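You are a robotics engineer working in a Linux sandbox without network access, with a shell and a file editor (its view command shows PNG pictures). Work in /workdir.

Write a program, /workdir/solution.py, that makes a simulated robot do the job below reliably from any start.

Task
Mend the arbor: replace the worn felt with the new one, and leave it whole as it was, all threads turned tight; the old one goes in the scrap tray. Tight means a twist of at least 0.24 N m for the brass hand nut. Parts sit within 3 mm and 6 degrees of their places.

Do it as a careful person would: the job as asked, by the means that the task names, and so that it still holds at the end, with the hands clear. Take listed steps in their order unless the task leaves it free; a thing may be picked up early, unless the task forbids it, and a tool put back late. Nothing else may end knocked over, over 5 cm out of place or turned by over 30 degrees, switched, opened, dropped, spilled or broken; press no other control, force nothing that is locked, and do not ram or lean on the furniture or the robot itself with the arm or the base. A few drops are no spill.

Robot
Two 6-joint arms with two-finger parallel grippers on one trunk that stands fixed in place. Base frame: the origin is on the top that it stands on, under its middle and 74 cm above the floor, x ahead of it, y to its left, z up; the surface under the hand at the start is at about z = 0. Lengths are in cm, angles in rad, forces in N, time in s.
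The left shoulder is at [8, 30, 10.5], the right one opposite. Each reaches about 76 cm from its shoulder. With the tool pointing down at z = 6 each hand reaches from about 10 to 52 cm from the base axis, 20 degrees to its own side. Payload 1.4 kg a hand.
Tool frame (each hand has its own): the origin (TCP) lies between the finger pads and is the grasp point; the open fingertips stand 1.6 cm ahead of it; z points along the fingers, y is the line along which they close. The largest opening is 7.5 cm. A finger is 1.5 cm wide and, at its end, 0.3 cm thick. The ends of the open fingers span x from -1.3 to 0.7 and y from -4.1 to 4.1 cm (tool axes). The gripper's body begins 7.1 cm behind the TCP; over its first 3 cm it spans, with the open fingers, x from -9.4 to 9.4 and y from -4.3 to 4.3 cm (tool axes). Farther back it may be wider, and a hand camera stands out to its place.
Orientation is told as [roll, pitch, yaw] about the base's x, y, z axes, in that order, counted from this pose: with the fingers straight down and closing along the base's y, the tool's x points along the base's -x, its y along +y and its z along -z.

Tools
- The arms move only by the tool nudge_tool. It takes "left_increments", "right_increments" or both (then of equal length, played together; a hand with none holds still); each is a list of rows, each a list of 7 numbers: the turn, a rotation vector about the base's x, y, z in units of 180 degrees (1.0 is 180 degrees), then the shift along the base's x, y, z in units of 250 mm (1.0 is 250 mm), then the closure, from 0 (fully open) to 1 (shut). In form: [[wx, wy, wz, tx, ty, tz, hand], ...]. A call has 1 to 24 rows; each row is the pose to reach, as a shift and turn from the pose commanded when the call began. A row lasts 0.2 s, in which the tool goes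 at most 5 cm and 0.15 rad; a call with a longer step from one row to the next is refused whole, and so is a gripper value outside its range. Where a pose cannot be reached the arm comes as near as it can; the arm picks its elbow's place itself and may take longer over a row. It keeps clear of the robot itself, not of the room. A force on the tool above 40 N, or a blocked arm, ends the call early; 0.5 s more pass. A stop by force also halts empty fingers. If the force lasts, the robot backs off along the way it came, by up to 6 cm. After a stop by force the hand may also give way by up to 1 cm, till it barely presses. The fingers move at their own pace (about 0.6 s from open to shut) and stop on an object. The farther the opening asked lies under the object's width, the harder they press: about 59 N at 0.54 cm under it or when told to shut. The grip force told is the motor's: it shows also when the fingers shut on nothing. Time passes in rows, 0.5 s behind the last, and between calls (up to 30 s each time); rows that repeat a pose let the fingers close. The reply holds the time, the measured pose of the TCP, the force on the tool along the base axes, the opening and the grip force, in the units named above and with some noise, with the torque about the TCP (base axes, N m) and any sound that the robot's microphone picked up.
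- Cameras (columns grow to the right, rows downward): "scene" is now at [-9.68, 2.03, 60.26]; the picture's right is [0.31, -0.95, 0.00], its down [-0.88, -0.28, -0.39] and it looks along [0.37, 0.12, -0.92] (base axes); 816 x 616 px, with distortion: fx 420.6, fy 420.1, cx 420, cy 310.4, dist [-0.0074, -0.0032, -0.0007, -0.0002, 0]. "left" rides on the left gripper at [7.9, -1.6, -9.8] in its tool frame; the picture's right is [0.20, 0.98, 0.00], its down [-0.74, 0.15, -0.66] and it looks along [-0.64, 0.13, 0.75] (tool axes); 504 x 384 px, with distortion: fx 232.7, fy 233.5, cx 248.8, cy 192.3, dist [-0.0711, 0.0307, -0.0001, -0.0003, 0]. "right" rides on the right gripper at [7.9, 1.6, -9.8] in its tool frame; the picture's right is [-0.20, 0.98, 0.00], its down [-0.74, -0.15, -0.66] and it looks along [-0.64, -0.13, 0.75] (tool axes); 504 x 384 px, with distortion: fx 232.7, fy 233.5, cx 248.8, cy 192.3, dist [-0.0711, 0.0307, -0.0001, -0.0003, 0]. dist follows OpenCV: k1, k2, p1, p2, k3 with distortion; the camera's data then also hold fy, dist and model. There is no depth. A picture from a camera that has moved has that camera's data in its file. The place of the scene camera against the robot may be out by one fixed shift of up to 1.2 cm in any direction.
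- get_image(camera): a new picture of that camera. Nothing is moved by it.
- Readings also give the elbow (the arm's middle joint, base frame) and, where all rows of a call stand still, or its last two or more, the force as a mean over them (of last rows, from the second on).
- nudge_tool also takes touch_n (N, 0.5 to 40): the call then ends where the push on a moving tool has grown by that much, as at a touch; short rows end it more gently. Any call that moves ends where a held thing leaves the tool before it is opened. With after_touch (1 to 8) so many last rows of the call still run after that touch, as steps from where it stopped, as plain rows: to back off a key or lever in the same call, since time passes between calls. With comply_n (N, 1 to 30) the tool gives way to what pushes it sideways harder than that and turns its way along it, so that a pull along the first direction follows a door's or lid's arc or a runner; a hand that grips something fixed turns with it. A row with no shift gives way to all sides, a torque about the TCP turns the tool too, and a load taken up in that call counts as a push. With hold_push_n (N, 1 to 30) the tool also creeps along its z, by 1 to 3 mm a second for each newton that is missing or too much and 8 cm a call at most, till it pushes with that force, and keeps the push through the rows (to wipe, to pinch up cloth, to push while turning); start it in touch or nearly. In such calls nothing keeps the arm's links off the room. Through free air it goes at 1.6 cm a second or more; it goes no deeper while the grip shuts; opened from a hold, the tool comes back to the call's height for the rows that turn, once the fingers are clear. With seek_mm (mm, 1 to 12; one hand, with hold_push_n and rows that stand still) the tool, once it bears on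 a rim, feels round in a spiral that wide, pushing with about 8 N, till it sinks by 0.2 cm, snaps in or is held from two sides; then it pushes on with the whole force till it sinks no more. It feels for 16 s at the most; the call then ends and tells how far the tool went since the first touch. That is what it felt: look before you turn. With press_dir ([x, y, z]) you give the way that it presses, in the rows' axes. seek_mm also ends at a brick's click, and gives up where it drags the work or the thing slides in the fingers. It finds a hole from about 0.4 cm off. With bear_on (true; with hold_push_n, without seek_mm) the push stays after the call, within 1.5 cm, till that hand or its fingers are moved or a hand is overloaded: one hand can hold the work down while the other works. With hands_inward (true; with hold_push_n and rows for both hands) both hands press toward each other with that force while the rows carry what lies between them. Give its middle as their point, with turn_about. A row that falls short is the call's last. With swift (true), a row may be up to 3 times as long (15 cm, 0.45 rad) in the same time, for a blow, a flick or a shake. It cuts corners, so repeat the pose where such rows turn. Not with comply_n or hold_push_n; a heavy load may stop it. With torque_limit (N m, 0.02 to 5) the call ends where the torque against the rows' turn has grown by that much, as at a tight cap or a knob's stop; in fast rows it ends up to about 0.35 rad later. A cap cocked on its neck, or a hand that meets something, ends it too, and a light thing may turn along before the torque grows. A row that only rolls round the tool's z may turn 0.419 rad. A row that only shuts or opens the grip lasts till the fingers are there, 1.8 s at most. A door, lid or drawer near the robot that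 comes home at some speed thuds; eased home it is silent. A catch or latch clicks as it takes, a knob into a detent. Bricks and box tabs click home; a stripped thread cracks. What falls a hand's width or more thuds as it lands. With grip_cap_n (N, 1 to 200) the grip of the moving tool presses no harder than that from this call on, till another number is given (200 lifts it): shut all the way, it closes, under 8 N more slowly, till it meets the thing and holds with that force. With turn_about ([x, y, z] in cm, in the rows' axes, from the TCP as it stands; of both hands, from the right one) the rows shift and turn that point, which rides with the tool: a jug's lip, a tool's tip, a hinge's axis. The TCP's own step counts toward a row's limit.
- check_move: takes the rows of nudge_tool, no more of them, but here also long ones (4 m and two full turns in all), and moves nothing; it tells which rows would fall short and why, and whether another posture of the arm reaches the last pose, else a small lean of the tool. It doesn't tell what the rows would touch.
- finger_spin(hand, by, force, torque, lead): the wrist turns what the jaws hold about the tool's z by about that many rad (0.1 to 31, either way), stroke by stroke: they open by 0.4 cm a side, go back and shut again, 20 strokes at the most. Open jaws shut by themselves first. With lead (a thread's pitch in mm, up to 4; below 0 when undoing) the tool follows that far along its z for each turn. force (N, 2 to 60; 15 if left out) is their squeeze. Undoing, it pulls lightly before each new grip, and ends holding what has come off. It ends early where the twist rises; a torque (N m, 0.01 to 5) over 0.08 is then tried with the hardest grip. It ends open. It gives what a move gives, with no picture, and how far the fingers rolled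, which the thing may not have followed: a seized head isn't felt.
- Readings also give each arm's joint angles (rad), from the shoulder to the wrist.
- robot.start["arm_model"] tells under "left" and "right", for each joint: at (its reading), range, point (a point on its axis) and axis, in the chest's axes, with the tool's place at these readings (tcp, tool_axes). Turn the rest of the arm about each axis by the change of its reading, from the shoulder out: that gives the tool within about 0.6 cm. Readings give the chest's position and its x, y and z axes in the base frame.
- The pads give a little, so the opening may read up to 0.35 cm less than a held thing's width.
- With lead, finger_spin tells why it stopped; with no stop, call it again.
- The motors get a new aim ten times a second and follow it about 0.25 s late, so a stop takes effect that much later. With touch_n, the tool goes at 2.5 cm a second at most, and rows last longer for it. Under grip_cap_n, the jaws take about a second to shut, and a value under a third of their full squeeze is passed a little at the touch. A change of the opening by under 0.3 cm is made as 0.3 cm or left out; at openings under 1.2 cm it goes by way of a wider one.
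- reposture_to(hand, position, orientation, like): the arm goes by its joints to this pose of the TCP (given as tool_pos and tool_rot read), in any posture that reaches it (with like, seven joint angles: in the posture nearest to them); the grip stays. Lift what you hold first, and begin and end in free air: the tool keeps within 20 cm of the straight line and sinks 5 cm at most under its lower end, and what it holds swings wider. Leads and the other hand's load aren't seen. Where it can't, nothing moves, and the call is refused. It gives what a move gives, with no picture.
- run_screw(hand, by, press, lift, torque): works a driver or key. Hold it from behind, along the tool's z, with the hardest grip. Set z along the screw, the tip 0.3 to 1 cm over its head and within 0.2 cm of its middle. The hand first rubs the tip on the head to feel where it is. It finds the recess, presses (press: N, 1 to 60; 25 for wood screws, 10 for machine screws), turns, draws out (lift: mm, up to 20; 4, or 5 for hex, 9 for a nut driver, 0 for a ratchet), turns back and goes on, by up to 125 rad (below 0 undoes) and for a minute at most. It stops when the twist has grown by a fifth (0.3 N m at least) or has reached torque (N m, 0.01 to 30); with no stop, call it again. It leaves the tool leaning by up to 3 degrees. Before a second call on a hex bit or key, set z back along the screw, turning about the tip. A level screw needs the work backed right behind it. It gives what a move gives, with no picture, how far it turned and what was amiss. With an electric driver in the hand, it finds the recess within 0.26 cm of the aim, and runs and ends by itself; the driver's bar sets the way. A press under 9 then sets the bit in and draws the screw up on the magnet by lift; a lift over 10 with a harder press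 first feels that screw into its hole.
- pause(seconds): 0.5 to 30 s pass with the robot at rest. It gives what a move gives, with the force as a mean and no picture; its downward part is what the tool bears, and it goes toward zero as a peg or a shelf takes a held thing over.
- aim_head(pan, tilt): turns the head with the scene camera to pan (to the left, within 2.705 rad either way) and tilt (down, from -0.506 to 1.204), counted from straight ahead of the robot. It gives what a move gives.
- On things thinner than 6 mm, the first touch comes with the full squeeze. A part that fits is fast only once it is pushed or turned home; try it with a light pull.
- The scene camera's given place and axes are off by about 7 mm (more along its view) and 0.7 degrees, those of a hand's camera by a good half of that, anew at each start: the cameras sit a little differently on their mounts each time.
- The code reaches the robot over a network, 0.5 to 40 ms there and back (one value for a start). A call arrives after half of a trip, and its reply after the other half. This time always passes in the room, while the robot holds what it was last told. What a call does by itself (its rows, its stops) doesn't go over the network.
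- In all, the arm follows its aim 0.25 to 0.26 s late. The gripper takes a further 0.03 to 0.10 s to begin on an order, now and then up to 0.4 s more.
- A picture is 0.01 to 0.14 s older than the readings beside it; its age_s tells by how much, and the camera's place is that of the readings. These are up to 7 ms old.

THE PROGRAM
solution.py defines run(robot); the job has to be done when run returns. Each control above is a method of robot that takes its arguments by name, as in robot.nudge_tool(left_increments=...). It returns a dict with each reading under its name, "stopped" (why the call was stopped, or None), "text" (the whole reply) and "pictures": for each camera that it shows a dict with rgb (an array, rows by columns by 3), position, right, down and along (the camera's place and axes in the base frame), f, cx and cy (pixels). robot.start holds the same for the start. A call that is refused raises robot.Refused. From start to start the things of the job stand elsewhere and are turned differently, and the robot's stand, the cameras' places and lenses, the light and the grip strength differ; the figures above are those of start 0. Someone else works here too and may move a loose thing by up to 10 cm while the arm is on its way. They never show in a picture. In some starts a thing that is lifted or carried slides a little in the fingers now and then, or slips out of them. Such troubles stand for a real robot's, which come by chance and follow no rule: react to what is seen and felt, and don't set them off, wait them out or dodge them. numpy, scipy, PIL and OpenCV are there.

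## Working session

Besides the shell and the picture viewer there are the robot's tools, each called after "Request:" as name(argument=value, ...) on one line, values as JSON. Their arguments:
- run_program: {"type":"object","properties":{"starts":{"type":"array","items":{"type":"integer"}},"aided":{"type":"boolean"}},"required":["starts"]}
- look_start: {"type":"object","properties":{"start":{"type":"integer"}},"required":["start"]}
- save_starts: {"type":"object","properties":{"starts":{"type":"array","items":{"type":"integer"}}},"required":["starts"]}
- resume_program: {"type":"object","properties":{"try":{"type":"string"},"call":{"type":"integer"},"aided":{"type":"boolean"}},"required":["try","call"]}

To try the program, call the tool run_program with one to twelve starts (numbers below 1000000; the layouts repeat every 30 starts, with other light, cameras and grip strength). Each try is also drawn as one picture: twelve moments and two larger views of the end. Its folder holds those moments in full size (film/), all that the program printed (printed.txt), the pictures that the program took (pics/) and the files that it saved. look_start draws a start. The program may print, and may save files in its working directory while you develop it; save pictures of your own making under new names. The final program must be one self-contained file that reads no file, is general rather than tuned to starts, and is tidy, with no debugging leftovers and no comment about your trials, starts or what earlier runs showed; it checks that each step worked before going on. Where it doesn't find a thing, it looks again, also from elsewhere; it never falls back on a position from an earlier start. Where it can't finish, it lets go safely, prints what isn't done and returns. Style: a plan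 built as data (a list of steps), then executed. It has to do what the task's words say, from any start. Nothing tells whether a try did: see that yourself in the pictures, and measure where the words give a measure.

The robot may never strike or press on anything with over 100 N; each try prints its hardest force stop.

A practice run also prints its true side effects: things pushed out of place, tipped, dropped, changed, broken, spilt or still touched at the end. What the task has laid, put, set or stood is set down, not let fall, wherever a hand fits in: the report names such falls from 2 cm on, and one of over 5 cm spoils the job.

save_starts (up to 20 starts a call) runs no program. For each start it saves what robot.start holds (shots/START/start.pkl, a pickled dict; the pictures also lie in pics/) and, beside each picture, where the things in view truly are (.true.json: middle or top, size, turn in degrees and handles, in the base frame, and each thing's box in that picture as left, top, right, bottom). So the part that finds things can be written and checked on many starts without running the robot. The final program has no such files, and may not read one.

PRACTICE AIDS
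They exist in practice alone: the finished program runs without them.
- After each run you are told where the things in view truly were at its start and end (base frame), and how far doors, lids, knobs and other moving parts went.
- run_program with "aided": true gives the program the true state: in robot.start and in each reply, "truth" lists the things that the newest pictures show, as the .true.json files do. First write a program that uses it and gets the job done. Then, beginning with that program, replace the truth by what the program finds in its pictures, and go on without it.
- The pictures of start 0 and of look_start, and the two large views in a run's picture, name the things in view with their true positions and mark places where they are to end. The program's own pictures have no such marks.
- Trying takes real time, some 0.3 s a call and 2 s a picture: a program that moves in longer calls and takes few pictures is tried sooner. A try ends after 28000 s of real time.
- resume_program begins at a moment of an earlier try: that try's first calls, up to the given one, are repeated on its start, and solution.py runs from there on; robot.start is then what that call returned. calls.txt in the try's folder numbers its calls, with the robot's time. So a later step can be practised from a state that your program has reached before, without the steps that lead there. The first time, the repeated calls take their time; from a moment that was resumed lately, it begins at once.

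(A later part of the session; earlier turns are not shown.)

```bash
cd /workdir; ls; ls src dev runs; wc -l src/*; cat src/10_geometry.py src/20_vision.py
```

```text
dev
pics
runs
shots
solution.py
src
start0
v
dev:
a1.py
a2.py
a3.py
a4.py
a5.py
a6.py
a7.py
a8.py
arborfit.py
base.py
build.sh
cam.py
e1.py
e2.py
e3.py
e4.py
e5.py
e6.py
e7.py
e8.py
fingerfit.py
fingers.pkl
fit.py
kin.py
offs.py
replay.py
resume.sh
sheet.py
sweep.pkl
sweep.py
t2.py
tools.py
wrap.py
x1.py
x2.py

runs:
003_start2
004_start2
005_start2
006_start2
007_start2
008_start3
009_start1
009_start11
009_start15
009_start27
009_start3
009_start6
010_start2
011_start2
012_start2
013_start2
014_start2

src:
10_geometry.py
20_vision.py
25_find.py
30_arm.py
40_route.py
50_job.py
  218 src/10_geometry.py
  192 src/20_vision.py
   51 src/25_find.py
  164 src/30_arm.py
   99 src/40_route.py
  281 src/50_job.py
 1005 total
"""Replace the worn felt on the polishing arbor. Lengths in cm, angles in rad, forces in N."""
from collections import namedtuple
from copy import copy
from functools import cached_property
from itertools import product

import cv2
import numpy as np
from scipy.sparse.csgraph import dijkstra
from scipy.spatial.transform import Rotation

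# ---------------------------------------------------------------- shapes

Colour = namedtuple('Colour', 'tint tolerance')  # as View.tint gives it, less the mat's
MAT = Colour((-0.1, 0., 0.), (0.6, 0.07, 0.09))
BRASS = Colour((0., 0.38, -0.58), (0.8, 0.2, 0.28))
STEEL = Colour((0.25, 0.15, 0.13), (0.7, 0.09, 0.12))
SOOT = Colour((-0.7, 0.2, 0.), (0.5, 0.14, 0.15))
CREAM = Colour((0.8, 0.21, -0.01), (0.5, 0.1, 0.11))
PAPER = Colour((0.7, 0.18, 0.06), (0.45, 0.08, 0.08))
ORANGE = Colour((0., 0.85, -0.62), (0.8, 0.3, 0.35))
BLUE = Colour((-0.2, -0.04, 0.21), (0.6, 0.1, 0.11))

Part = namedtuple('Part', 'name colour radius height wall hole seat grip_depth')
NUT = Part('brass hand nut', BRASS, 1.79, 1.9, 1.28, 0.64, 12.0, 1.45)
FLANGE = Part('steel flange', STEEL, 2.1, 1.1, 1., 0.625, 10.9, 0.85)
WORN_FELT = Part('worn felt', SOOT, 2.9, 2.5, 2.45, 0.64, 8.4, 1.8)
NEW_FELT = Part('new felt', CREAM, 2.9, 2.5, 2.45, 0.64, 8.4, 1.8)
RIM_BEVEL, HOLE_BEVEL = 0.07, 0.11

PLATE = np.array([4.5, 5.5, 1.24])
BOLT_X, BOLT_Y, BOLT_RADIUS, BOLT_TOP = 3.3, 4.3, 0.68, 1.53
COLLAR_RADIUS, COLLAR_TOP = 2.25, 5.56
SPINDLE_RADIUS, SPINDLE_TOP = 0.58, 13.4
THREAD_PITCH = 0.175
TRAY = np.array([6.5, 6.0, 3.0])
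TRAY_FLOOR = 0.4
LEAFLET_HALF_WIDTH, LEAFLET_LENGTH, LEAFLET_LEAN = 21., 29.7, 0.47

OPENING = 7.5
FINGER_REACH = 1.6
FINGER_EDGE = np.array([[-4.39, 0.18, -2.66], [-0.66, -0.04, 1.36], [0.51, 0.01, 1.58],
                        [0.54, 0.28, 1.60], [0.59, 0.74, -1.19], [0.60, 2.51, -5.43]])
UP = np.array([0., 0., 1.])
TOOL_DOWN = np.diag([-1., 1., -1.])


class Pose(namedtuple('Pose', 'p R')):
    """A rigid placement: position p and axes R (columns)."""

    def __matmul__(self, other):
        return Pose(self.p + self.R @ other.p, self.R @ other.R)

    def __call__(self, points):
        return np.asarray(points, float) @ self.R.T + self.p

    @property
    def inverse(self):
        return Pose(-self.R.T @ self.p, self.R.T)

    def moved(self, shift, turn=(0, 0, 0), pivot=None):
        pivot = self.p if pivot is None else pivot
        R = rotation(turn)
        return Pose(pivot + R @ (self.p - pivot) + shift, R @ self.R)

    def way_to(self, other):
        return other.p - self.p, Rotation.from_matrix(other.R @ self.R.T).as_rotvec()


def rotation(vector):
    return Rotation.from_rotvec(vector).as_matrix()


def square_up(matrix):
    u, _, vt = np.linalg.svd(matrix)
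    return u @ vt


def upright(position, yaw=0.):
    return Pose(np.array(position, float), rotation(yaw * UP))


def pointing_down(position, yaw):
    return Pose(np.array(position, float), rotation(yaw * UP) @ TOOL_DOWN)


def levelled(pose, height=0.):
    return upright([*pose.p[:2], height], heading(pose.R[:, 0]))


def heading(vector):
    return np.arctan2(vector[..., 1], vector[..., 0])


def wrap(angle):
    return (angle + np.pi) % (2 * np.pi) - np.pi


def line(a, b, n):
    a, b = np.array(a, float), np.array(b, float)
    share = (np.arange(n) + 0.5) / n
    return np.c_[a + share[:, None] * (b - a), np.tile((b - a) / np.linalg.norm(b - a), (n, 1))]


def circle(x, y, z, radius, n):
    angle = np.linspace(0, 2 * np.pi, n, endpoint=False)
    c, s, zero = np.cos(angle), np.sin(angle), np.zeros(n)
    return np.c_[x + radius * c, y + radius * s, z + zero, -s, c, zero]


def rectangle(x, y, z, n, corner=0.):
    sides = [line([k * x, corner - y, z], [k * x, y - corner, z], n) for k in (-1, 1)]
    return np.vstack(sides + [line([corner - x, k * y, z], [x - corner, k * y, z], n) for k in (-1, 1)])


def grid(xs, ys, step, z=0.):
    x, y = np.meshgrid(np.arange(xs[0], xs[1] + 1e-6, step), np.arange(ys[0], ys[1] + 1e-6, step))
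    return np.c_[x.ravel(), y.ravel(), np.full(x.size, z)]


def flanks(low, high, radius, eye, n):
    """The two lines along which an upright cylinder ends as seen from the eye."""
    half = np.arccos(min(1, radius / np.hypot(*eye[:2])))
    ends = [radius * np.array([np.cos(a), np.sin(a)]) for a in heading(eye) + np.array([-half, half])]
    return np.vstack([line([*end, low], [*end, high], n) for end in ends])


def unhidden(edges, eye, solids):
    """The edge points (rows of place and direction) that no cylinder (x, y, low, high, radius) hides."""
    point = edges[:, :3]
    ray = eye - point
    ray[:, 2] = np.where(np.abs(ray[:, 2]) < 1e-6, 1e-6, ray[:, 2])
    seen = np.ones(len(point), bool)
    for x, y, low, high, radius in solids:
        ends = np.clip((np.array([[low + 0.04], [high - 0.04]]) - point[:, 2]) / ray[:, 2], 0, 1)
        first, last = ends.min(0), ends.max(0)
        off = point[:, :2] - [x, y]
        nearest = np.clip(-(off * ray[:, :2]).sum(1) / ((ray[:, :2] ** 2).sum(1) + 1e-9), first, last)
        seen &= (last == first) | (np.linalg.norm(off + nearest[:, None] * ray[:, :2], axis=1) > radius - 0.04)
    return edges[seen]


def wall_edges(part, top, eye):
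    """The edges of a part's outer wall, and the solid that this wall is."""
    low, high = top - part.wall, top - RIM_BEVEL
    edges = [circle(0, 0, high, part.radius, 64), circle(0, 0, low, part.radius, 56), flanks(low, high, part.radius, eye, int(2 * part.wall))]
    return np.vstack(edges), (0, 0, low, high, part.radius)


def hole_edges(part, top, eye):
    """The mouth of a part's hole, and what shows of its other end."""
    mouth, end = (circle(0, 0, z, part.hole, 20) for z in (top - HOLE_BEVEL, top - part.height + HOLE_BEVEL))
    ray = eye - end[:, :3]
    at_mouth = end[:, :2] + ray[:, :2] / ray[:, 2:] * (part.height - 2 * HOLE_BEVEL)
    return np.vstack([mouth, end[np.linalg.norm(at_mouth, axis=1) < part.hole - 0.15]])


def part_outline(part, squash=1.):
    """Outline of a loose part about the middle of its top face, squashed along its y."""
    def outline(eye):
        edges, solid = wall_edges(part, 0, eye)
        return np.vstack([unhidden(edges, eye, [solid]), hole_edges(part, 0, eye)]) * np.tile([1, squash, 1], 2)
    return outline


def arbor_outline(stack, low=0., high=np.inf):
    """Outline of the arbor about the foot of its axis; stack maps its parts to the heights of their tops."""
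    stack = dict(stack)

    def outline(eye):
        x, y, z = PLATE
        edges = [circle(0, 0, COLLAR_TOP, COLLAR_RADIUS, 40), rectangle(x, y, z, 15, 0.7)]
        solids = [(0, 0, z, 3, 2.6), (0, 0, 3, COLLAR_TOP, COLLAR_RADIUS), (0, 0, COLLAR_TOP, 7.8, 1.3),
                  (0, 0, 7.8, NEW_FELT.seat, FLANGE.radius), (0, 0, NEW_FELT.seat, 13, SPINDLE_RADIUS)]
        for bolt in product((-BOLT_X, BOLT_X), (-BOLT_Y, BOLT_Y)):
            edges += [circle(*bolt, top, BOLT_RADIUS, 12) for top in (z, BOLT_TOP)]
            solids.append((*bolt, z, BOLT_TOP, BOLT_RADIUS))
        for wall, solid in (wall_edges(part, top, eye) for part, top in stack.items()):
            edges.append(wall)
            solids.append(solid)
        if not stack:
            edges.append(circle(0, 0, NEW_FELT.seat, FLANGE.radius, 56))
        if NUT not in stack:
            bare = max([NEW_FELT.seat, *stack.values()])
            edges += [circle(0, 0, SPINDLE_TOP, 0.53, 16), flanks(bare, 13, SPINDLE_RADIUS, eye, 6)]
        edges = unhidden(np.vstack(edges), eye, solids)
        if NUT in stack:
            edges = np.vstack([edges, hole_edges(NUT, stack[NUT], eye)])
        return edges[(edges[:, 2] >= low) & (edges[:, 2] <= high)]
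    return outline


def tray_outline(eye):
    return rectangle(*TRAY, 24, 1.2)


def on_leaflet(across, up):
    """A point of the leaflet's face, from the middle of its foot; the leaflet leans back along x."""
    return [up * np.sin(LEAFLET_LEAN), across, up * np.cos(LEAFLET_LEAN)]


def leaflet_corners(margin=0.):
    half, low, high = LEAFLET_HALF_WIDTH + margin, -margin, LEAFLET_LENGTH + margin
    return np.array([on_leaflet(*corner) for corner in ((-half, low), (half, low), (half, high), (-half, high))])


def leaflet_border(margin=0., n=30):
    corners = leaflet_corners(margin)
    return np.vstack([line(a, b, n) for a, b in zip(corners, np.roll(corners, 1, 0))])


def finger_outline(gap):
    pieces = []
    for side in (-1, 1):
        corner = (FINGER_EDGE + [0, gap / 2, 0]) * [1, side, 1]
        pieces += [line(a, b, n) for a, b, n in zip(corner, corner[1:], (24, 5, 2, 12, 18))]
    return lambda eye: np.vstack(pieces)


# ---------------------------------------------------------------- seeing

Fit = namedtuple('Fit', 'pose support count')


def camera_pose(picture):
    axes = np.array([picture['right'], picture['down'], picture['along']], float).T
    return Pose(np.array(picture['position'], float), square_up(axes))


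class View:
    """A picture with the place of its camera."""

    def __init__(self, picture, pose=None, mat=None):
        self.rgb, self.mat = np.ascontiguousarray(picture['rgb']), mat
        self.pose = camera_pose(picture) if pose is None else pose
        self.focal = np.array([picture['f'], picture.get('fy', picture['f'])], float)
        self.centre = np.array([picture['cx'], picture['cy']], float)
        self.dist = np.array(picture.get('dist', np.zeros(5)), float)
        self.open = np.zeros(self.rgb.shape[:2], np.uint8)
        self.open[3:-3, 3:-3] = 1

    def from_pose(self, pose):
        other = copy(self)
        other.pose = pose
        return other

    def pixel(self, points):
        local = (np.asarray(points, float) - self.pose.p) @ self.pose.R
        x, y = (np.clip(local[..., i] / np.maximum(local[..., 2], 1e-3), -2.5, 2.5) for i in (0, 1))
        k1, k2, p1, p2, k3 = self.dist
        r2 = np.minimum(x * x + y * y, 2.5)
        scale = 1 + r2 * (k1 + r2 * (k2 + r2 * k3))
        return self.centre + self.focal * np.stack([x * scale + 2 * p1 * x * y + p2 * (r2 + 2 * x * x),
                                                    y * scale + p1 * (r2 + 2 * y * y) + 2 * p2 * x * y], -1)

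    def sample(self, image, pixels):
        pixels = pixels.astype(np.float32)
        return cv2.remap(image, pixels[..., 0], pixels[..., 1], cv2.INTER_LINEAR)

    def shows(self, pixels):
        u, v = np.moveaxis(np.round(pixels).astype(int), -1, 0)
        return self.open[np.clip(v, 0, self.open.shape[0] - 1), np.clip(u, 0, self.open.shape[1] - 1)] > 0

    def cover(self, points, margin=2, convex=True):
        """Leave out what the body with these corners hides."""
        corners = np.round(self.pixel(points[self.pose.inverse(points)[:, 2] > 0.5])).astype(np.int32)
        if len(corners) > 2:
            corners = cv2.convexHull(corners) if convex else corners
            cv2.fillPoly(self.open, [corners], 0)
            cv2.polylines(self.open, [corners], True, 0, 2 * margin + 1)

    @cached_property
    def tint(self):
        """Log brightness, red against green, and blue against green."""
        red, green, blue = cv2.split(np.log(cv2.GaussianBlur(self.rgb.astype(np.float32), (0, 0), 0.7) + 4))
        return np.dstack([(red + green + blue) / 3, red - green, blue - green])

    def commonest_tint(self, points):
        pixels = self.pixel(points)
        tints = self.sample(self.tint, pixels[self.shows(pixels)][:, None])[:, 0]
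        alike = np.abs(tints[::7, None, 1:] - tints[:, 1:]).max(2) < 0.03
        return np.median(tints[alike[alike.sum(1).argmax()]], 0)

    def likeness(self, colour):
        return np.exp(-0.5 * (((self.tint - self.mat - colour.tint) / colour.tolerance) ** 4).sum(2)).astype(np.float32)

    def share(self, likeness, points):
        """The mean likeness over each row of points, of which half at least should be in sight."""
        pixels = self.pixel(points)
        seen = self.shows(pixels)
        return (self.sample(likeness, pixels) * seen).sum(1) / np.maximum(seen.sum(1), points.shape[1] / 2)

    @cached_property
    def gradient(self):
        red, green, blue = cv2.split(cv2.GaussianBlur(self.rgb.astype(np.float32), (0, 0), 0.6))
        grey = (red + green + blue) / 3
        channels = np.dstack([grey, 1.5 * (red - green), 1.5 * (blue - (red + green) / 2)])
        level = 8 * (cv2.GaussianBlur(grey, (0, 0), 9) + 20)[..., None]
        return [cv2.Sobel(channels, cv2.CV_32F, dx, 1 - dx) / level for dx in (1, 0)]

    def edge_strength(self, pixels, normals):
        gx, gy = (self.sample(g, pixels) for g in self.gradient)
        nx, ny = normals.T[:, :, None, None].astype(np.float32)
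        return np.maximum(np.linalg.norm(gx * nx + gy * ny, axis=2) - 0.7 * np.linalg.norm(gy * nx - gx * ny, axis=2), 0)

    def trace(self, outline, pose):
        """The outline's visible points, with their pixels and normals in the picture."""
        edges = outline(pose.inverse(self.pose.p))
        points = pose(edges[:, :3])
        pixels = self.pixel(points)
        along = self.pixel(points + 0.01 * edges[:, 3:] @ pose.R.T) - pixels
        along /= np.linalg.norm(along, axis=1, keepdims=True) + 1e-12
        seen = self.shows(pixels)
        return points[seen], pixels[seen], np.c_[-along[:, 1], along[:, 0]][seen]

    def nearest_edges(self, pixels, normals, reach):
        """For each point: how far along its normal the likeliest edge lies, and how clear that edge is."""
        steps = np.arange(-reach, reach + 0.01, 0.5)
        across = pixels[:, None] + steps[None, :, None] * normals[:, None]
        aside = np.c_[-normals[:, 1], normals[:, 0]][:, None]
        edge = sum(self.edge_strength(across + k * aside, normals) for k in (-1, 0, 1)) / 3
        inner = edge[:, 1:-1]
        score = ((inner >= edge[:, :-2]) & (inner > edge[:, 2:])) * np.sqrt(inner) * np.exp(-1.4 * (steps[1:-1] / reach) ** 2)
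        best, rows = score.argmax(1) + 1, np.arange(len(pixels))
        a, b, c = (edge[rows, best + k] for k in (-1, 0, 1))
        offset = steps[best] + 0.25 * np.clip((a - c) / np.minimum(a - 2 * b + c, -1e-9), -1, 1)
        return offset, (score.max(1) > 0) * np.clip((b - 0.012) / 0.03, 0, 1)

    def slide(self, outline, pose, radius):
        """The shift of the outline in the picture that suits the edges best, and its score."""
        _, pixels, normals = self.trace(outline, pose)
        if len(pixels) < 12:
            return np.zeros(2), 0.
        span = np.arange(-radius, radius + 1.)
        shifts = np.stack(np.meshgrid(span, span), -1).reshape(-1, 2)
        score = np.minimum(self.edge_strength(pixels[:, None] + shifts, normals), 0.06).mean(0) / 0.06
        return shifts[score.argmax()], score.max()

    def slid(self, outline, pose, radius):
        shift, score = self.slide(outline, pose, radius)
        depth = self.pose.inverse(self.trace(outline, pose)[0].mean(0))[2] if score else 0.
        return pose.moved(self.pose.R[:, :2] @ (shift / self.focal * depth)), score

    def jacobian(self, points, pivot):
        """Change of the points' pixels with a shift and a turn about the pivot."""
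        moves = [np.broadcast_to(axis, points.shape) for axis in np.eye(3)] + [np.cross(axis, points - pivot) for axis in np.eye(3)]
        return np.stack([(self.pixel(points + 1e-4 * move) - self.pixel(points)) / 1e-4 for move in moves], -1)

    def fit(self, outline, expected, spread, start=None, pivot=None, reaches=(4, 3, 2, 2)):
        """Lay an outline on the picture's edges; spread is how far its shift and turn may be from the expected."""
        pivot = expected.p if pivot is None else pivot
        pose = expected if start is None else start
        prior = np.diag(1 / np.asarray(spread, float) ** 2)
        for reach in reaches:
            points, pixels, normals = self.trace(outline, pose)
            if len(points) < 12:
                return Fit(pose, 0., len(points))
            offset, clear = self.nearest_edges(pixels, normals, reach)
            hub = (pose @ expected.inverse)(pivot)
            astray = np.r_[hub - pivot, expected.way_to(pose)[1]]
            slope = np.einsum('ni,nij->nj', normals, self.jacobian(points, hub))
            step = np.zeros(6)
            for width in (reach, reach / 2, reach / 3, reach / 4):
                weighted = slope.T * clear / (1 + ((offset - slope @ step) / width) ** 2) ** 2
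                step = np.linalg.solve(weighted @ slope + prior, weighted @ offset - prior @ astray)
            pose = pose.moved(step[:3], step[3:], hub)
        return Fit(pose, float(np.mean((clear > 0.3) & (np.abs(offset - slope @ step) < 0.9))), len(points))


def spread(shift, tilt, yaw=None, height=None):
    return [shift, shift, shift if height is None else height, tilt, tilt, tilt if yaw is None else yaw]


def fit_arbor_afresh(view, stack, expected):
    """Find the arbor's plate and its top separately, then fit the whole."""
    plate, top = arbor_outline(stack, high=2), arbor_outline(stack, low=8)
    tries = [(view.slide(plate, pose, 14), pose) for pose in (expected.moved(0, turn * UP) for turn in np.linspace(-0.15, 0.15, 7))]
    (plate_shift, _), pose = max(tries, key=lambda found: found[0][1])
    hub = pose([0, 0, SPINDLE_TOP])
    slopes, shifts = [], []
    for outline, shift in ((plate, plate_shift), (top, view.slide(top, pose, 30)[0])):
        points = view.trace(outline, pose)[0][::6]
        slopes.append(view.jacobian(points, hub).reshape(-1, 6))
        shifts.append(np.tile(shift, len(points)))
    slope, shift = np.vstack(slopes), np.concatenate(shifts)
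    loose = spread(1., 0.08)
    step = np.linalg.solve(slope.T @ slope / 9 + np.diag(1 / np.square(loose)), slope.T @ shift / 9)
    return view.fit(arbor_outline(stack), pose, loose, pose.moved(step[:3], step[3:], hub), hub, (6, 5, 4, 3, 2, 2))


def cover_hand(view, tool, gap):
    for side in (-1, 1):
        corner = np.vstack([FINGER_EDGE, [[0.6, 2.7, -7], [-8, 0, -7]]])
        view.cover(tool((corner + [0, gap / 2, 0]) * [1, side, 1]), convex=False)
    view.cover(tool([[x, y, z] for x in (-9, 1) for y in (-6.4, 6.4) for z in (-6.2, -9)]))


def cover_part(view, part, pose):
    view.cover(pose(np.vstack([circle(0, 0, z, part.radius, 24)[:, :3] for z in (0, -part.wall)])))



def fit_camera_mount(picture, told, gap):
    """The hand camera's place on the tool, from where the fingers show in its picture."""
    view, fingers, tool = View(picture, told), finger_outline(gap), upright([0, 0, 0])
    guesses = [view.slid(fingers, tool.moved(depth * told.R[:, 2]), 24) for depth in np.linspace(-1.8, 1.8, 13)]
    guesses.sort(key=lambda guess: -guess[1])
    fits = [view.fit(fingers, tool, spread(0.4, 0.006), guess, told.p, (6, 4, 3, 2, 2)) for guess, _ in guesses[:3]]
    best = max(fits, key=lambda fit: fit.support)
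    return best._replace(pose=best.pose.inverse @ told)
```

```bash
cd /workdir; cat src/25_find.py src/30_arm.py
```

```text
Looks = namedtuple('Looks', 'colour inside outside outline yaws step least')
BENCH = (-4., 42.), (-24., 41.)


def looks_of(part):
    face = np.vstack([circle(0, 0, 0, radius, 12) for radius in (part.hole + 0.35, part.radius - 0.3)])
    beside = np.vstack([circle(0, 0, -part.wall / 2, part.radius + 0.5 + part.wall / 4, 20), circle(0, 0, 0, 0.15, 6)])
    return Looks(part.colour, face, beside, part_outline(part), [0.], 0.35, 0.6)


def arbor_looks(stack):
    x, y, z = PLATE
    return Looks(BLUE, rectangle(x - 0.6, y - 0.6, z, 6), rectangle(x + 1, y + 1, z / 2, 6), arbor_outline(stack),
                 np.radians(np.arange(-90, 90, 10)), 0.6, 0.55)


TRAY_LOOKS = Looks(ORANGE, rectangle(*(TRAY - [0.6, 0.6, 0]), 8, 0.5), rectangle(*(TRAY + [0.8, 0.8, 0]), 8), tray_outline,
                   np.radians(np.arange(-90, 90, 10)), 0.6, 0.55)
LEAFLET_LOOKS = Looks(PAPER, leaflet_border(-1., 10), leaflet_border(1.2, 10), lambda eye: leaflet_border(),
                      np.radians(np.arange(-60, 61, 4)), 1., 0.4)


def likely_places(view, looks, area, height=0.):
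    """Level poses in this area of the bench at which the picture has the thing's colour, the best first."""
    places, likeness = grid(*area, looks.step, height), view.likeness(looks.colour)
    scores = np.zeros((len(looks.yaws), len(places)))
    for score, yaw in zip(scores, looks.yaws):
        for sign, points in ((1, looks.inside), (-1, looks.outside)):
            score += sign * view.share(likeness, places[:, None] + upright([0, 0, 0], yaw)(points[:, :3]))
    for _ in range(4):
        turn, spot = np.unravel_index(scores.argmax(), scores.shape)
        if scores[turn, spot] > 0.3:
            yield upright(places[spot], looks.yaws[turn]), scores[turn, spot]
        scores[:, np.linalg.norm(places - places[spot], axis=1) < 2.5] = 0


def find(view, looks, area, height=0.):
    """The pose of a thing in this area of the bench, or None."""
    best, best_score = None, 0.
    for guess, score in likely_places(view, looks, area, height):
        start = view.slid(looks.outline, guess, 8)[0]
        fit = view.fit(looks.outline, guess, spread(2 * looks.step, 0.01, 0.15, 0.3), start, reaches=(5, 4, 3, 2, 2))
        if fit.support > looks.least and fit.support + score > best_score:
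            best, best_score = fit.pose, fit.support + score
    return best


def around(place, reach):
    return tuple((middle - reach, middle + reach) for middle in place[:2])


# ---------------------------------------------------------------- the left arm

class Trouble(Exception):
    """Something did not go as it should."""


class Chain:
    """Kinematics of the arm, for many postures at once."""

    def __init__(self, start):
        model = start['arm_model']['left']
        chest = Pose(np.array(start['chest position']), np.array(start['chest axes']).T)
        self.used = np.linalg.norm(model['axis'], axis=1) > 0.5
        self.rest = np.array(model['at'])[self.used]
        self.low, self.high = np.array(model['range'])[self.used].T
        self.points = chest(model['point'])[self.used]
        axes = np.array(model['axis'])[self.used] @ chest.R.T
        self.axes = axes / np.linalg.norm(axes, axis=1, keepdims=True)
        self.tool = chest @ Pose(np.array(model['tcp']), square_up(np.array(model['tool_axes']).T))

    def forward(self, angles):
        """The tool's places and axes, and how they change with each joint."""
        shift, R = np.zeros((len(angles), 3)), np.tile(np.eye(3), (len(angles), 1, 1))
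        points, axes = [], []
        for point, axis, angle in zip(self.points, self.axes, (angles - self.rest).T):
            points.append(R @ point + shift)
            axes.append(R @ axis)
            R = R @ rotation(angle[:, None] * axis)
            shift = points[-1] - R @ point
        places = R @ self.tool.p + shift
        slopes = np.concatenate([np.cross(axes, places - points), axes], 2).transpose(1, 2, 0)
        return places, R @ self.tool.R, slopes

    def misfit(self, angles, places, axes):
        now, now_axes, slopes = self.forward(angles)
        return np.c_[places - now, Rotation.from_matrix(axes @ now_axes.transpose(0, 2, 1)).as_rotvec()], slopes

    def bearing(self, places):
        return heading(places - self.points[0])

    def inverse(self, places, axes):
        """Joint angles for tool poses that point about downward, and whether they meet them."""
        bearing = self.bearing(places)
        angles = np.tile(self.rest, (len(places), 1))
        angles[:, 0], angles[:, 5] = -bearing, wrap(heading(-axes[:, :, 0]) - bearing)
        weight = np.repeat([1., 20.], 3)
        for _ in range(30):
            error, slopes = self.misfit(angles, places, axes)
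            error, slopes = error * weight, slopes * weight[:, None]
            if np.abs(error).max() < 1e-3:
                break
            across = slopes.transpose(0, 2, 1)
            step = np.linalg.solve(across @ slopes + 0.1 * np.eye(6), across @ error[..., None])[..., 0]
            angles += step / np.maximum(1, np.abs(step).max(1, keepdims=True) / 0.5)
        return angles, np.abs(error).max(1) < 0.02


class Hand:
    """The left hand. Its poses are true ones: sightings of the arbor teach it how its readings are off."""
    DOUBT = np.r_[np.radians([1.5, 1.5, 1.5, 2.5, 2.5, 2.5]), 1.3, 1.3, 0.6]
    NOISE = np.repeat([0.08, 0.005], 3)
    ROWS = 21

    def __init__(self, robot):
        self.robot, self.chain = robot, Chain(robot.start)
        self.joint_offsets, self.base_offset, self.sightings = np.zeros(6), np.zeros(3), []
        self.take(robot.start)
        self.closure, self.mat = 1 - min(1, self.gap / OPENING), None
        self.told_mount = self.mount = self.read.inverse @ camera_pose(robot.start['pictures']['left'])

    def take(self, reply):
        self.read = Pose(np.array(reply['left_tool_pos']), Rotation.from_euler('xyz', reply['left_tool_rot']).as_matrix() @ TOOL_DOWN)
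        self.gap, self.force, self.moment = reply['left_finger_gap'], np.array(reply['left_force']), np.array(reply['left_moment'])

    @property
    def joints(self):
        return self.chain.inverse(self.read.p[None], self.read.R[None])[0]

    @property
    def tool(self):
        places, axes, _ = self.chain.forward(self.joints + self.joint_offsets)
        return Pose(places[0] + self.base_offset, axes[0])

    def joints_for(self, places, axes):
        """The joint readings at these poses, and whether they are within reach."""
        angles, met = self.chain.inverse(places - self.base_offset, axes)
        angles -= self.joint_offsets
        return angles, met & np.all((angles > self.chain.low + 0.01) & (angles < self.chain.high - 0.01), 1)

    def as_read(self, poses):
        angles, _ = self.joints_for(np.array([pose.p for pose in poses]), np.array([pose.R for pose in poses]))
        return [Pose(*pose) for pose in zip(*self.chain.forward(angles)[:2])]

    def learn(self, true_tool):
        """Refit the offsets to all sightings, with this one of where the tool is now."""
        self.sightings.append((self.joints[0], *true_tool))
        angles, places, axes = (np.array(column) for column in zip(*self.sightings))
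        trust = 1 / self.NOISE / max(1, len(angles) / 6) ** 0.5
        for _ in range(3):
            offsets = np.r_[self.joint_offsets, self.base_offset]
            error, slopes = self.chain.misfit(angles + self.joint_offsets, places - self.base_offset, axes)
            slopes = np.concatenate([slopes, np.tile(np.eye(6, 3), (len(angles), 1, 1))], 2)
            matrix = np.vstack([*(slopes * trust[:, None]), np.diag(1 / self.DOUBT)])
            offsets += np.linalg.lstsq(matrix, np.r_[(error * trust).ravel(), -offsets / self.DOUBT], rcond=None)[0]
            self.joint_offsets, self.base_offset = offsets[:6], offsets[6:]

    def picture(self):
        picture = self.robot.get_image(camera='left')['pictures']['left']
        self.read = camera_pose(picture) @ self.told_mount.inverse
        return picture

    def look(self):
        """A new view from the hand, without what the hand itself hides."""
        view = View(self.picture(), self.tool @ self.mount, self.mat)
        cover_hand(view, self.tool, self.gap)
        return view

    def rows(self, origin, readings):
        ways = (origin.way_to(reading) for reading in readings)
        return [[*map(float, turn / np.pi), *map(float, shift / 25), float(self.closure)] for shift, turn in ways]

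    def can_follow(self, poses):
        rows = self.rows(self.read, self.as_read(poses))
        return 'fall short' not in self.robot.check_move(left_increments=rows)['text']

    def send(self, rows, **options):
        reply = self.robot.nudge_tool(left_increments=rows, **options)
        self.take(reply)
        if 'left the tool' in reply['text']:
            raise Trouble('the part slipped out of the fingers')
        return reply['stopped']

    def follow(self, poses, origin=None, pace=3., settle=0, **options):
        """Go through the poses in straight lines, at so many cm a row, as if from the origin. Returns why it stopped early."""
        path = [self.tool if origin is None else origin]
        for pose in poses:
            start, (shift, turn) = path[-1], path[-1].way_to(pose)
            count = int(np.ceil(max(np.linalg.norm(shift) / pace, np.linalg.norm(turn) / 0.14, 1e-6)))
            path += [start.moved(shift * k / count, turn * k / count) for k in range(1, count + 1)]
        readings = self.as_read(path)
        for first in range(0, len(path) - 1, self.ROWS):
            rows = self.rows(readings[first], readings[first + 1:first + 1 + self.ROWS])
            stopped = self.send(rows + rows[-1:] * settle, **options)
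            if stopped:
                return stopped
        return None

    def go(self, *poses, **options):
        stopped = self.follow(poses, **options)
        if stopped:
            raise Trouble(f'the arm was stopped ({stopped})')

    def rise(self, height, **options):
        self.go(self.tool.moved(height * UP), **options)

    def shut(self, force):
        self.closure = 1.
        self.send(self.rows(self.read, [self.read]), grip_cap_n=force)

    def open(self, gap=OPENING):
        self.closure = 1 - min(1, gap / OPENING)
        self.send(self.rows(self.read, [self.read]))
```

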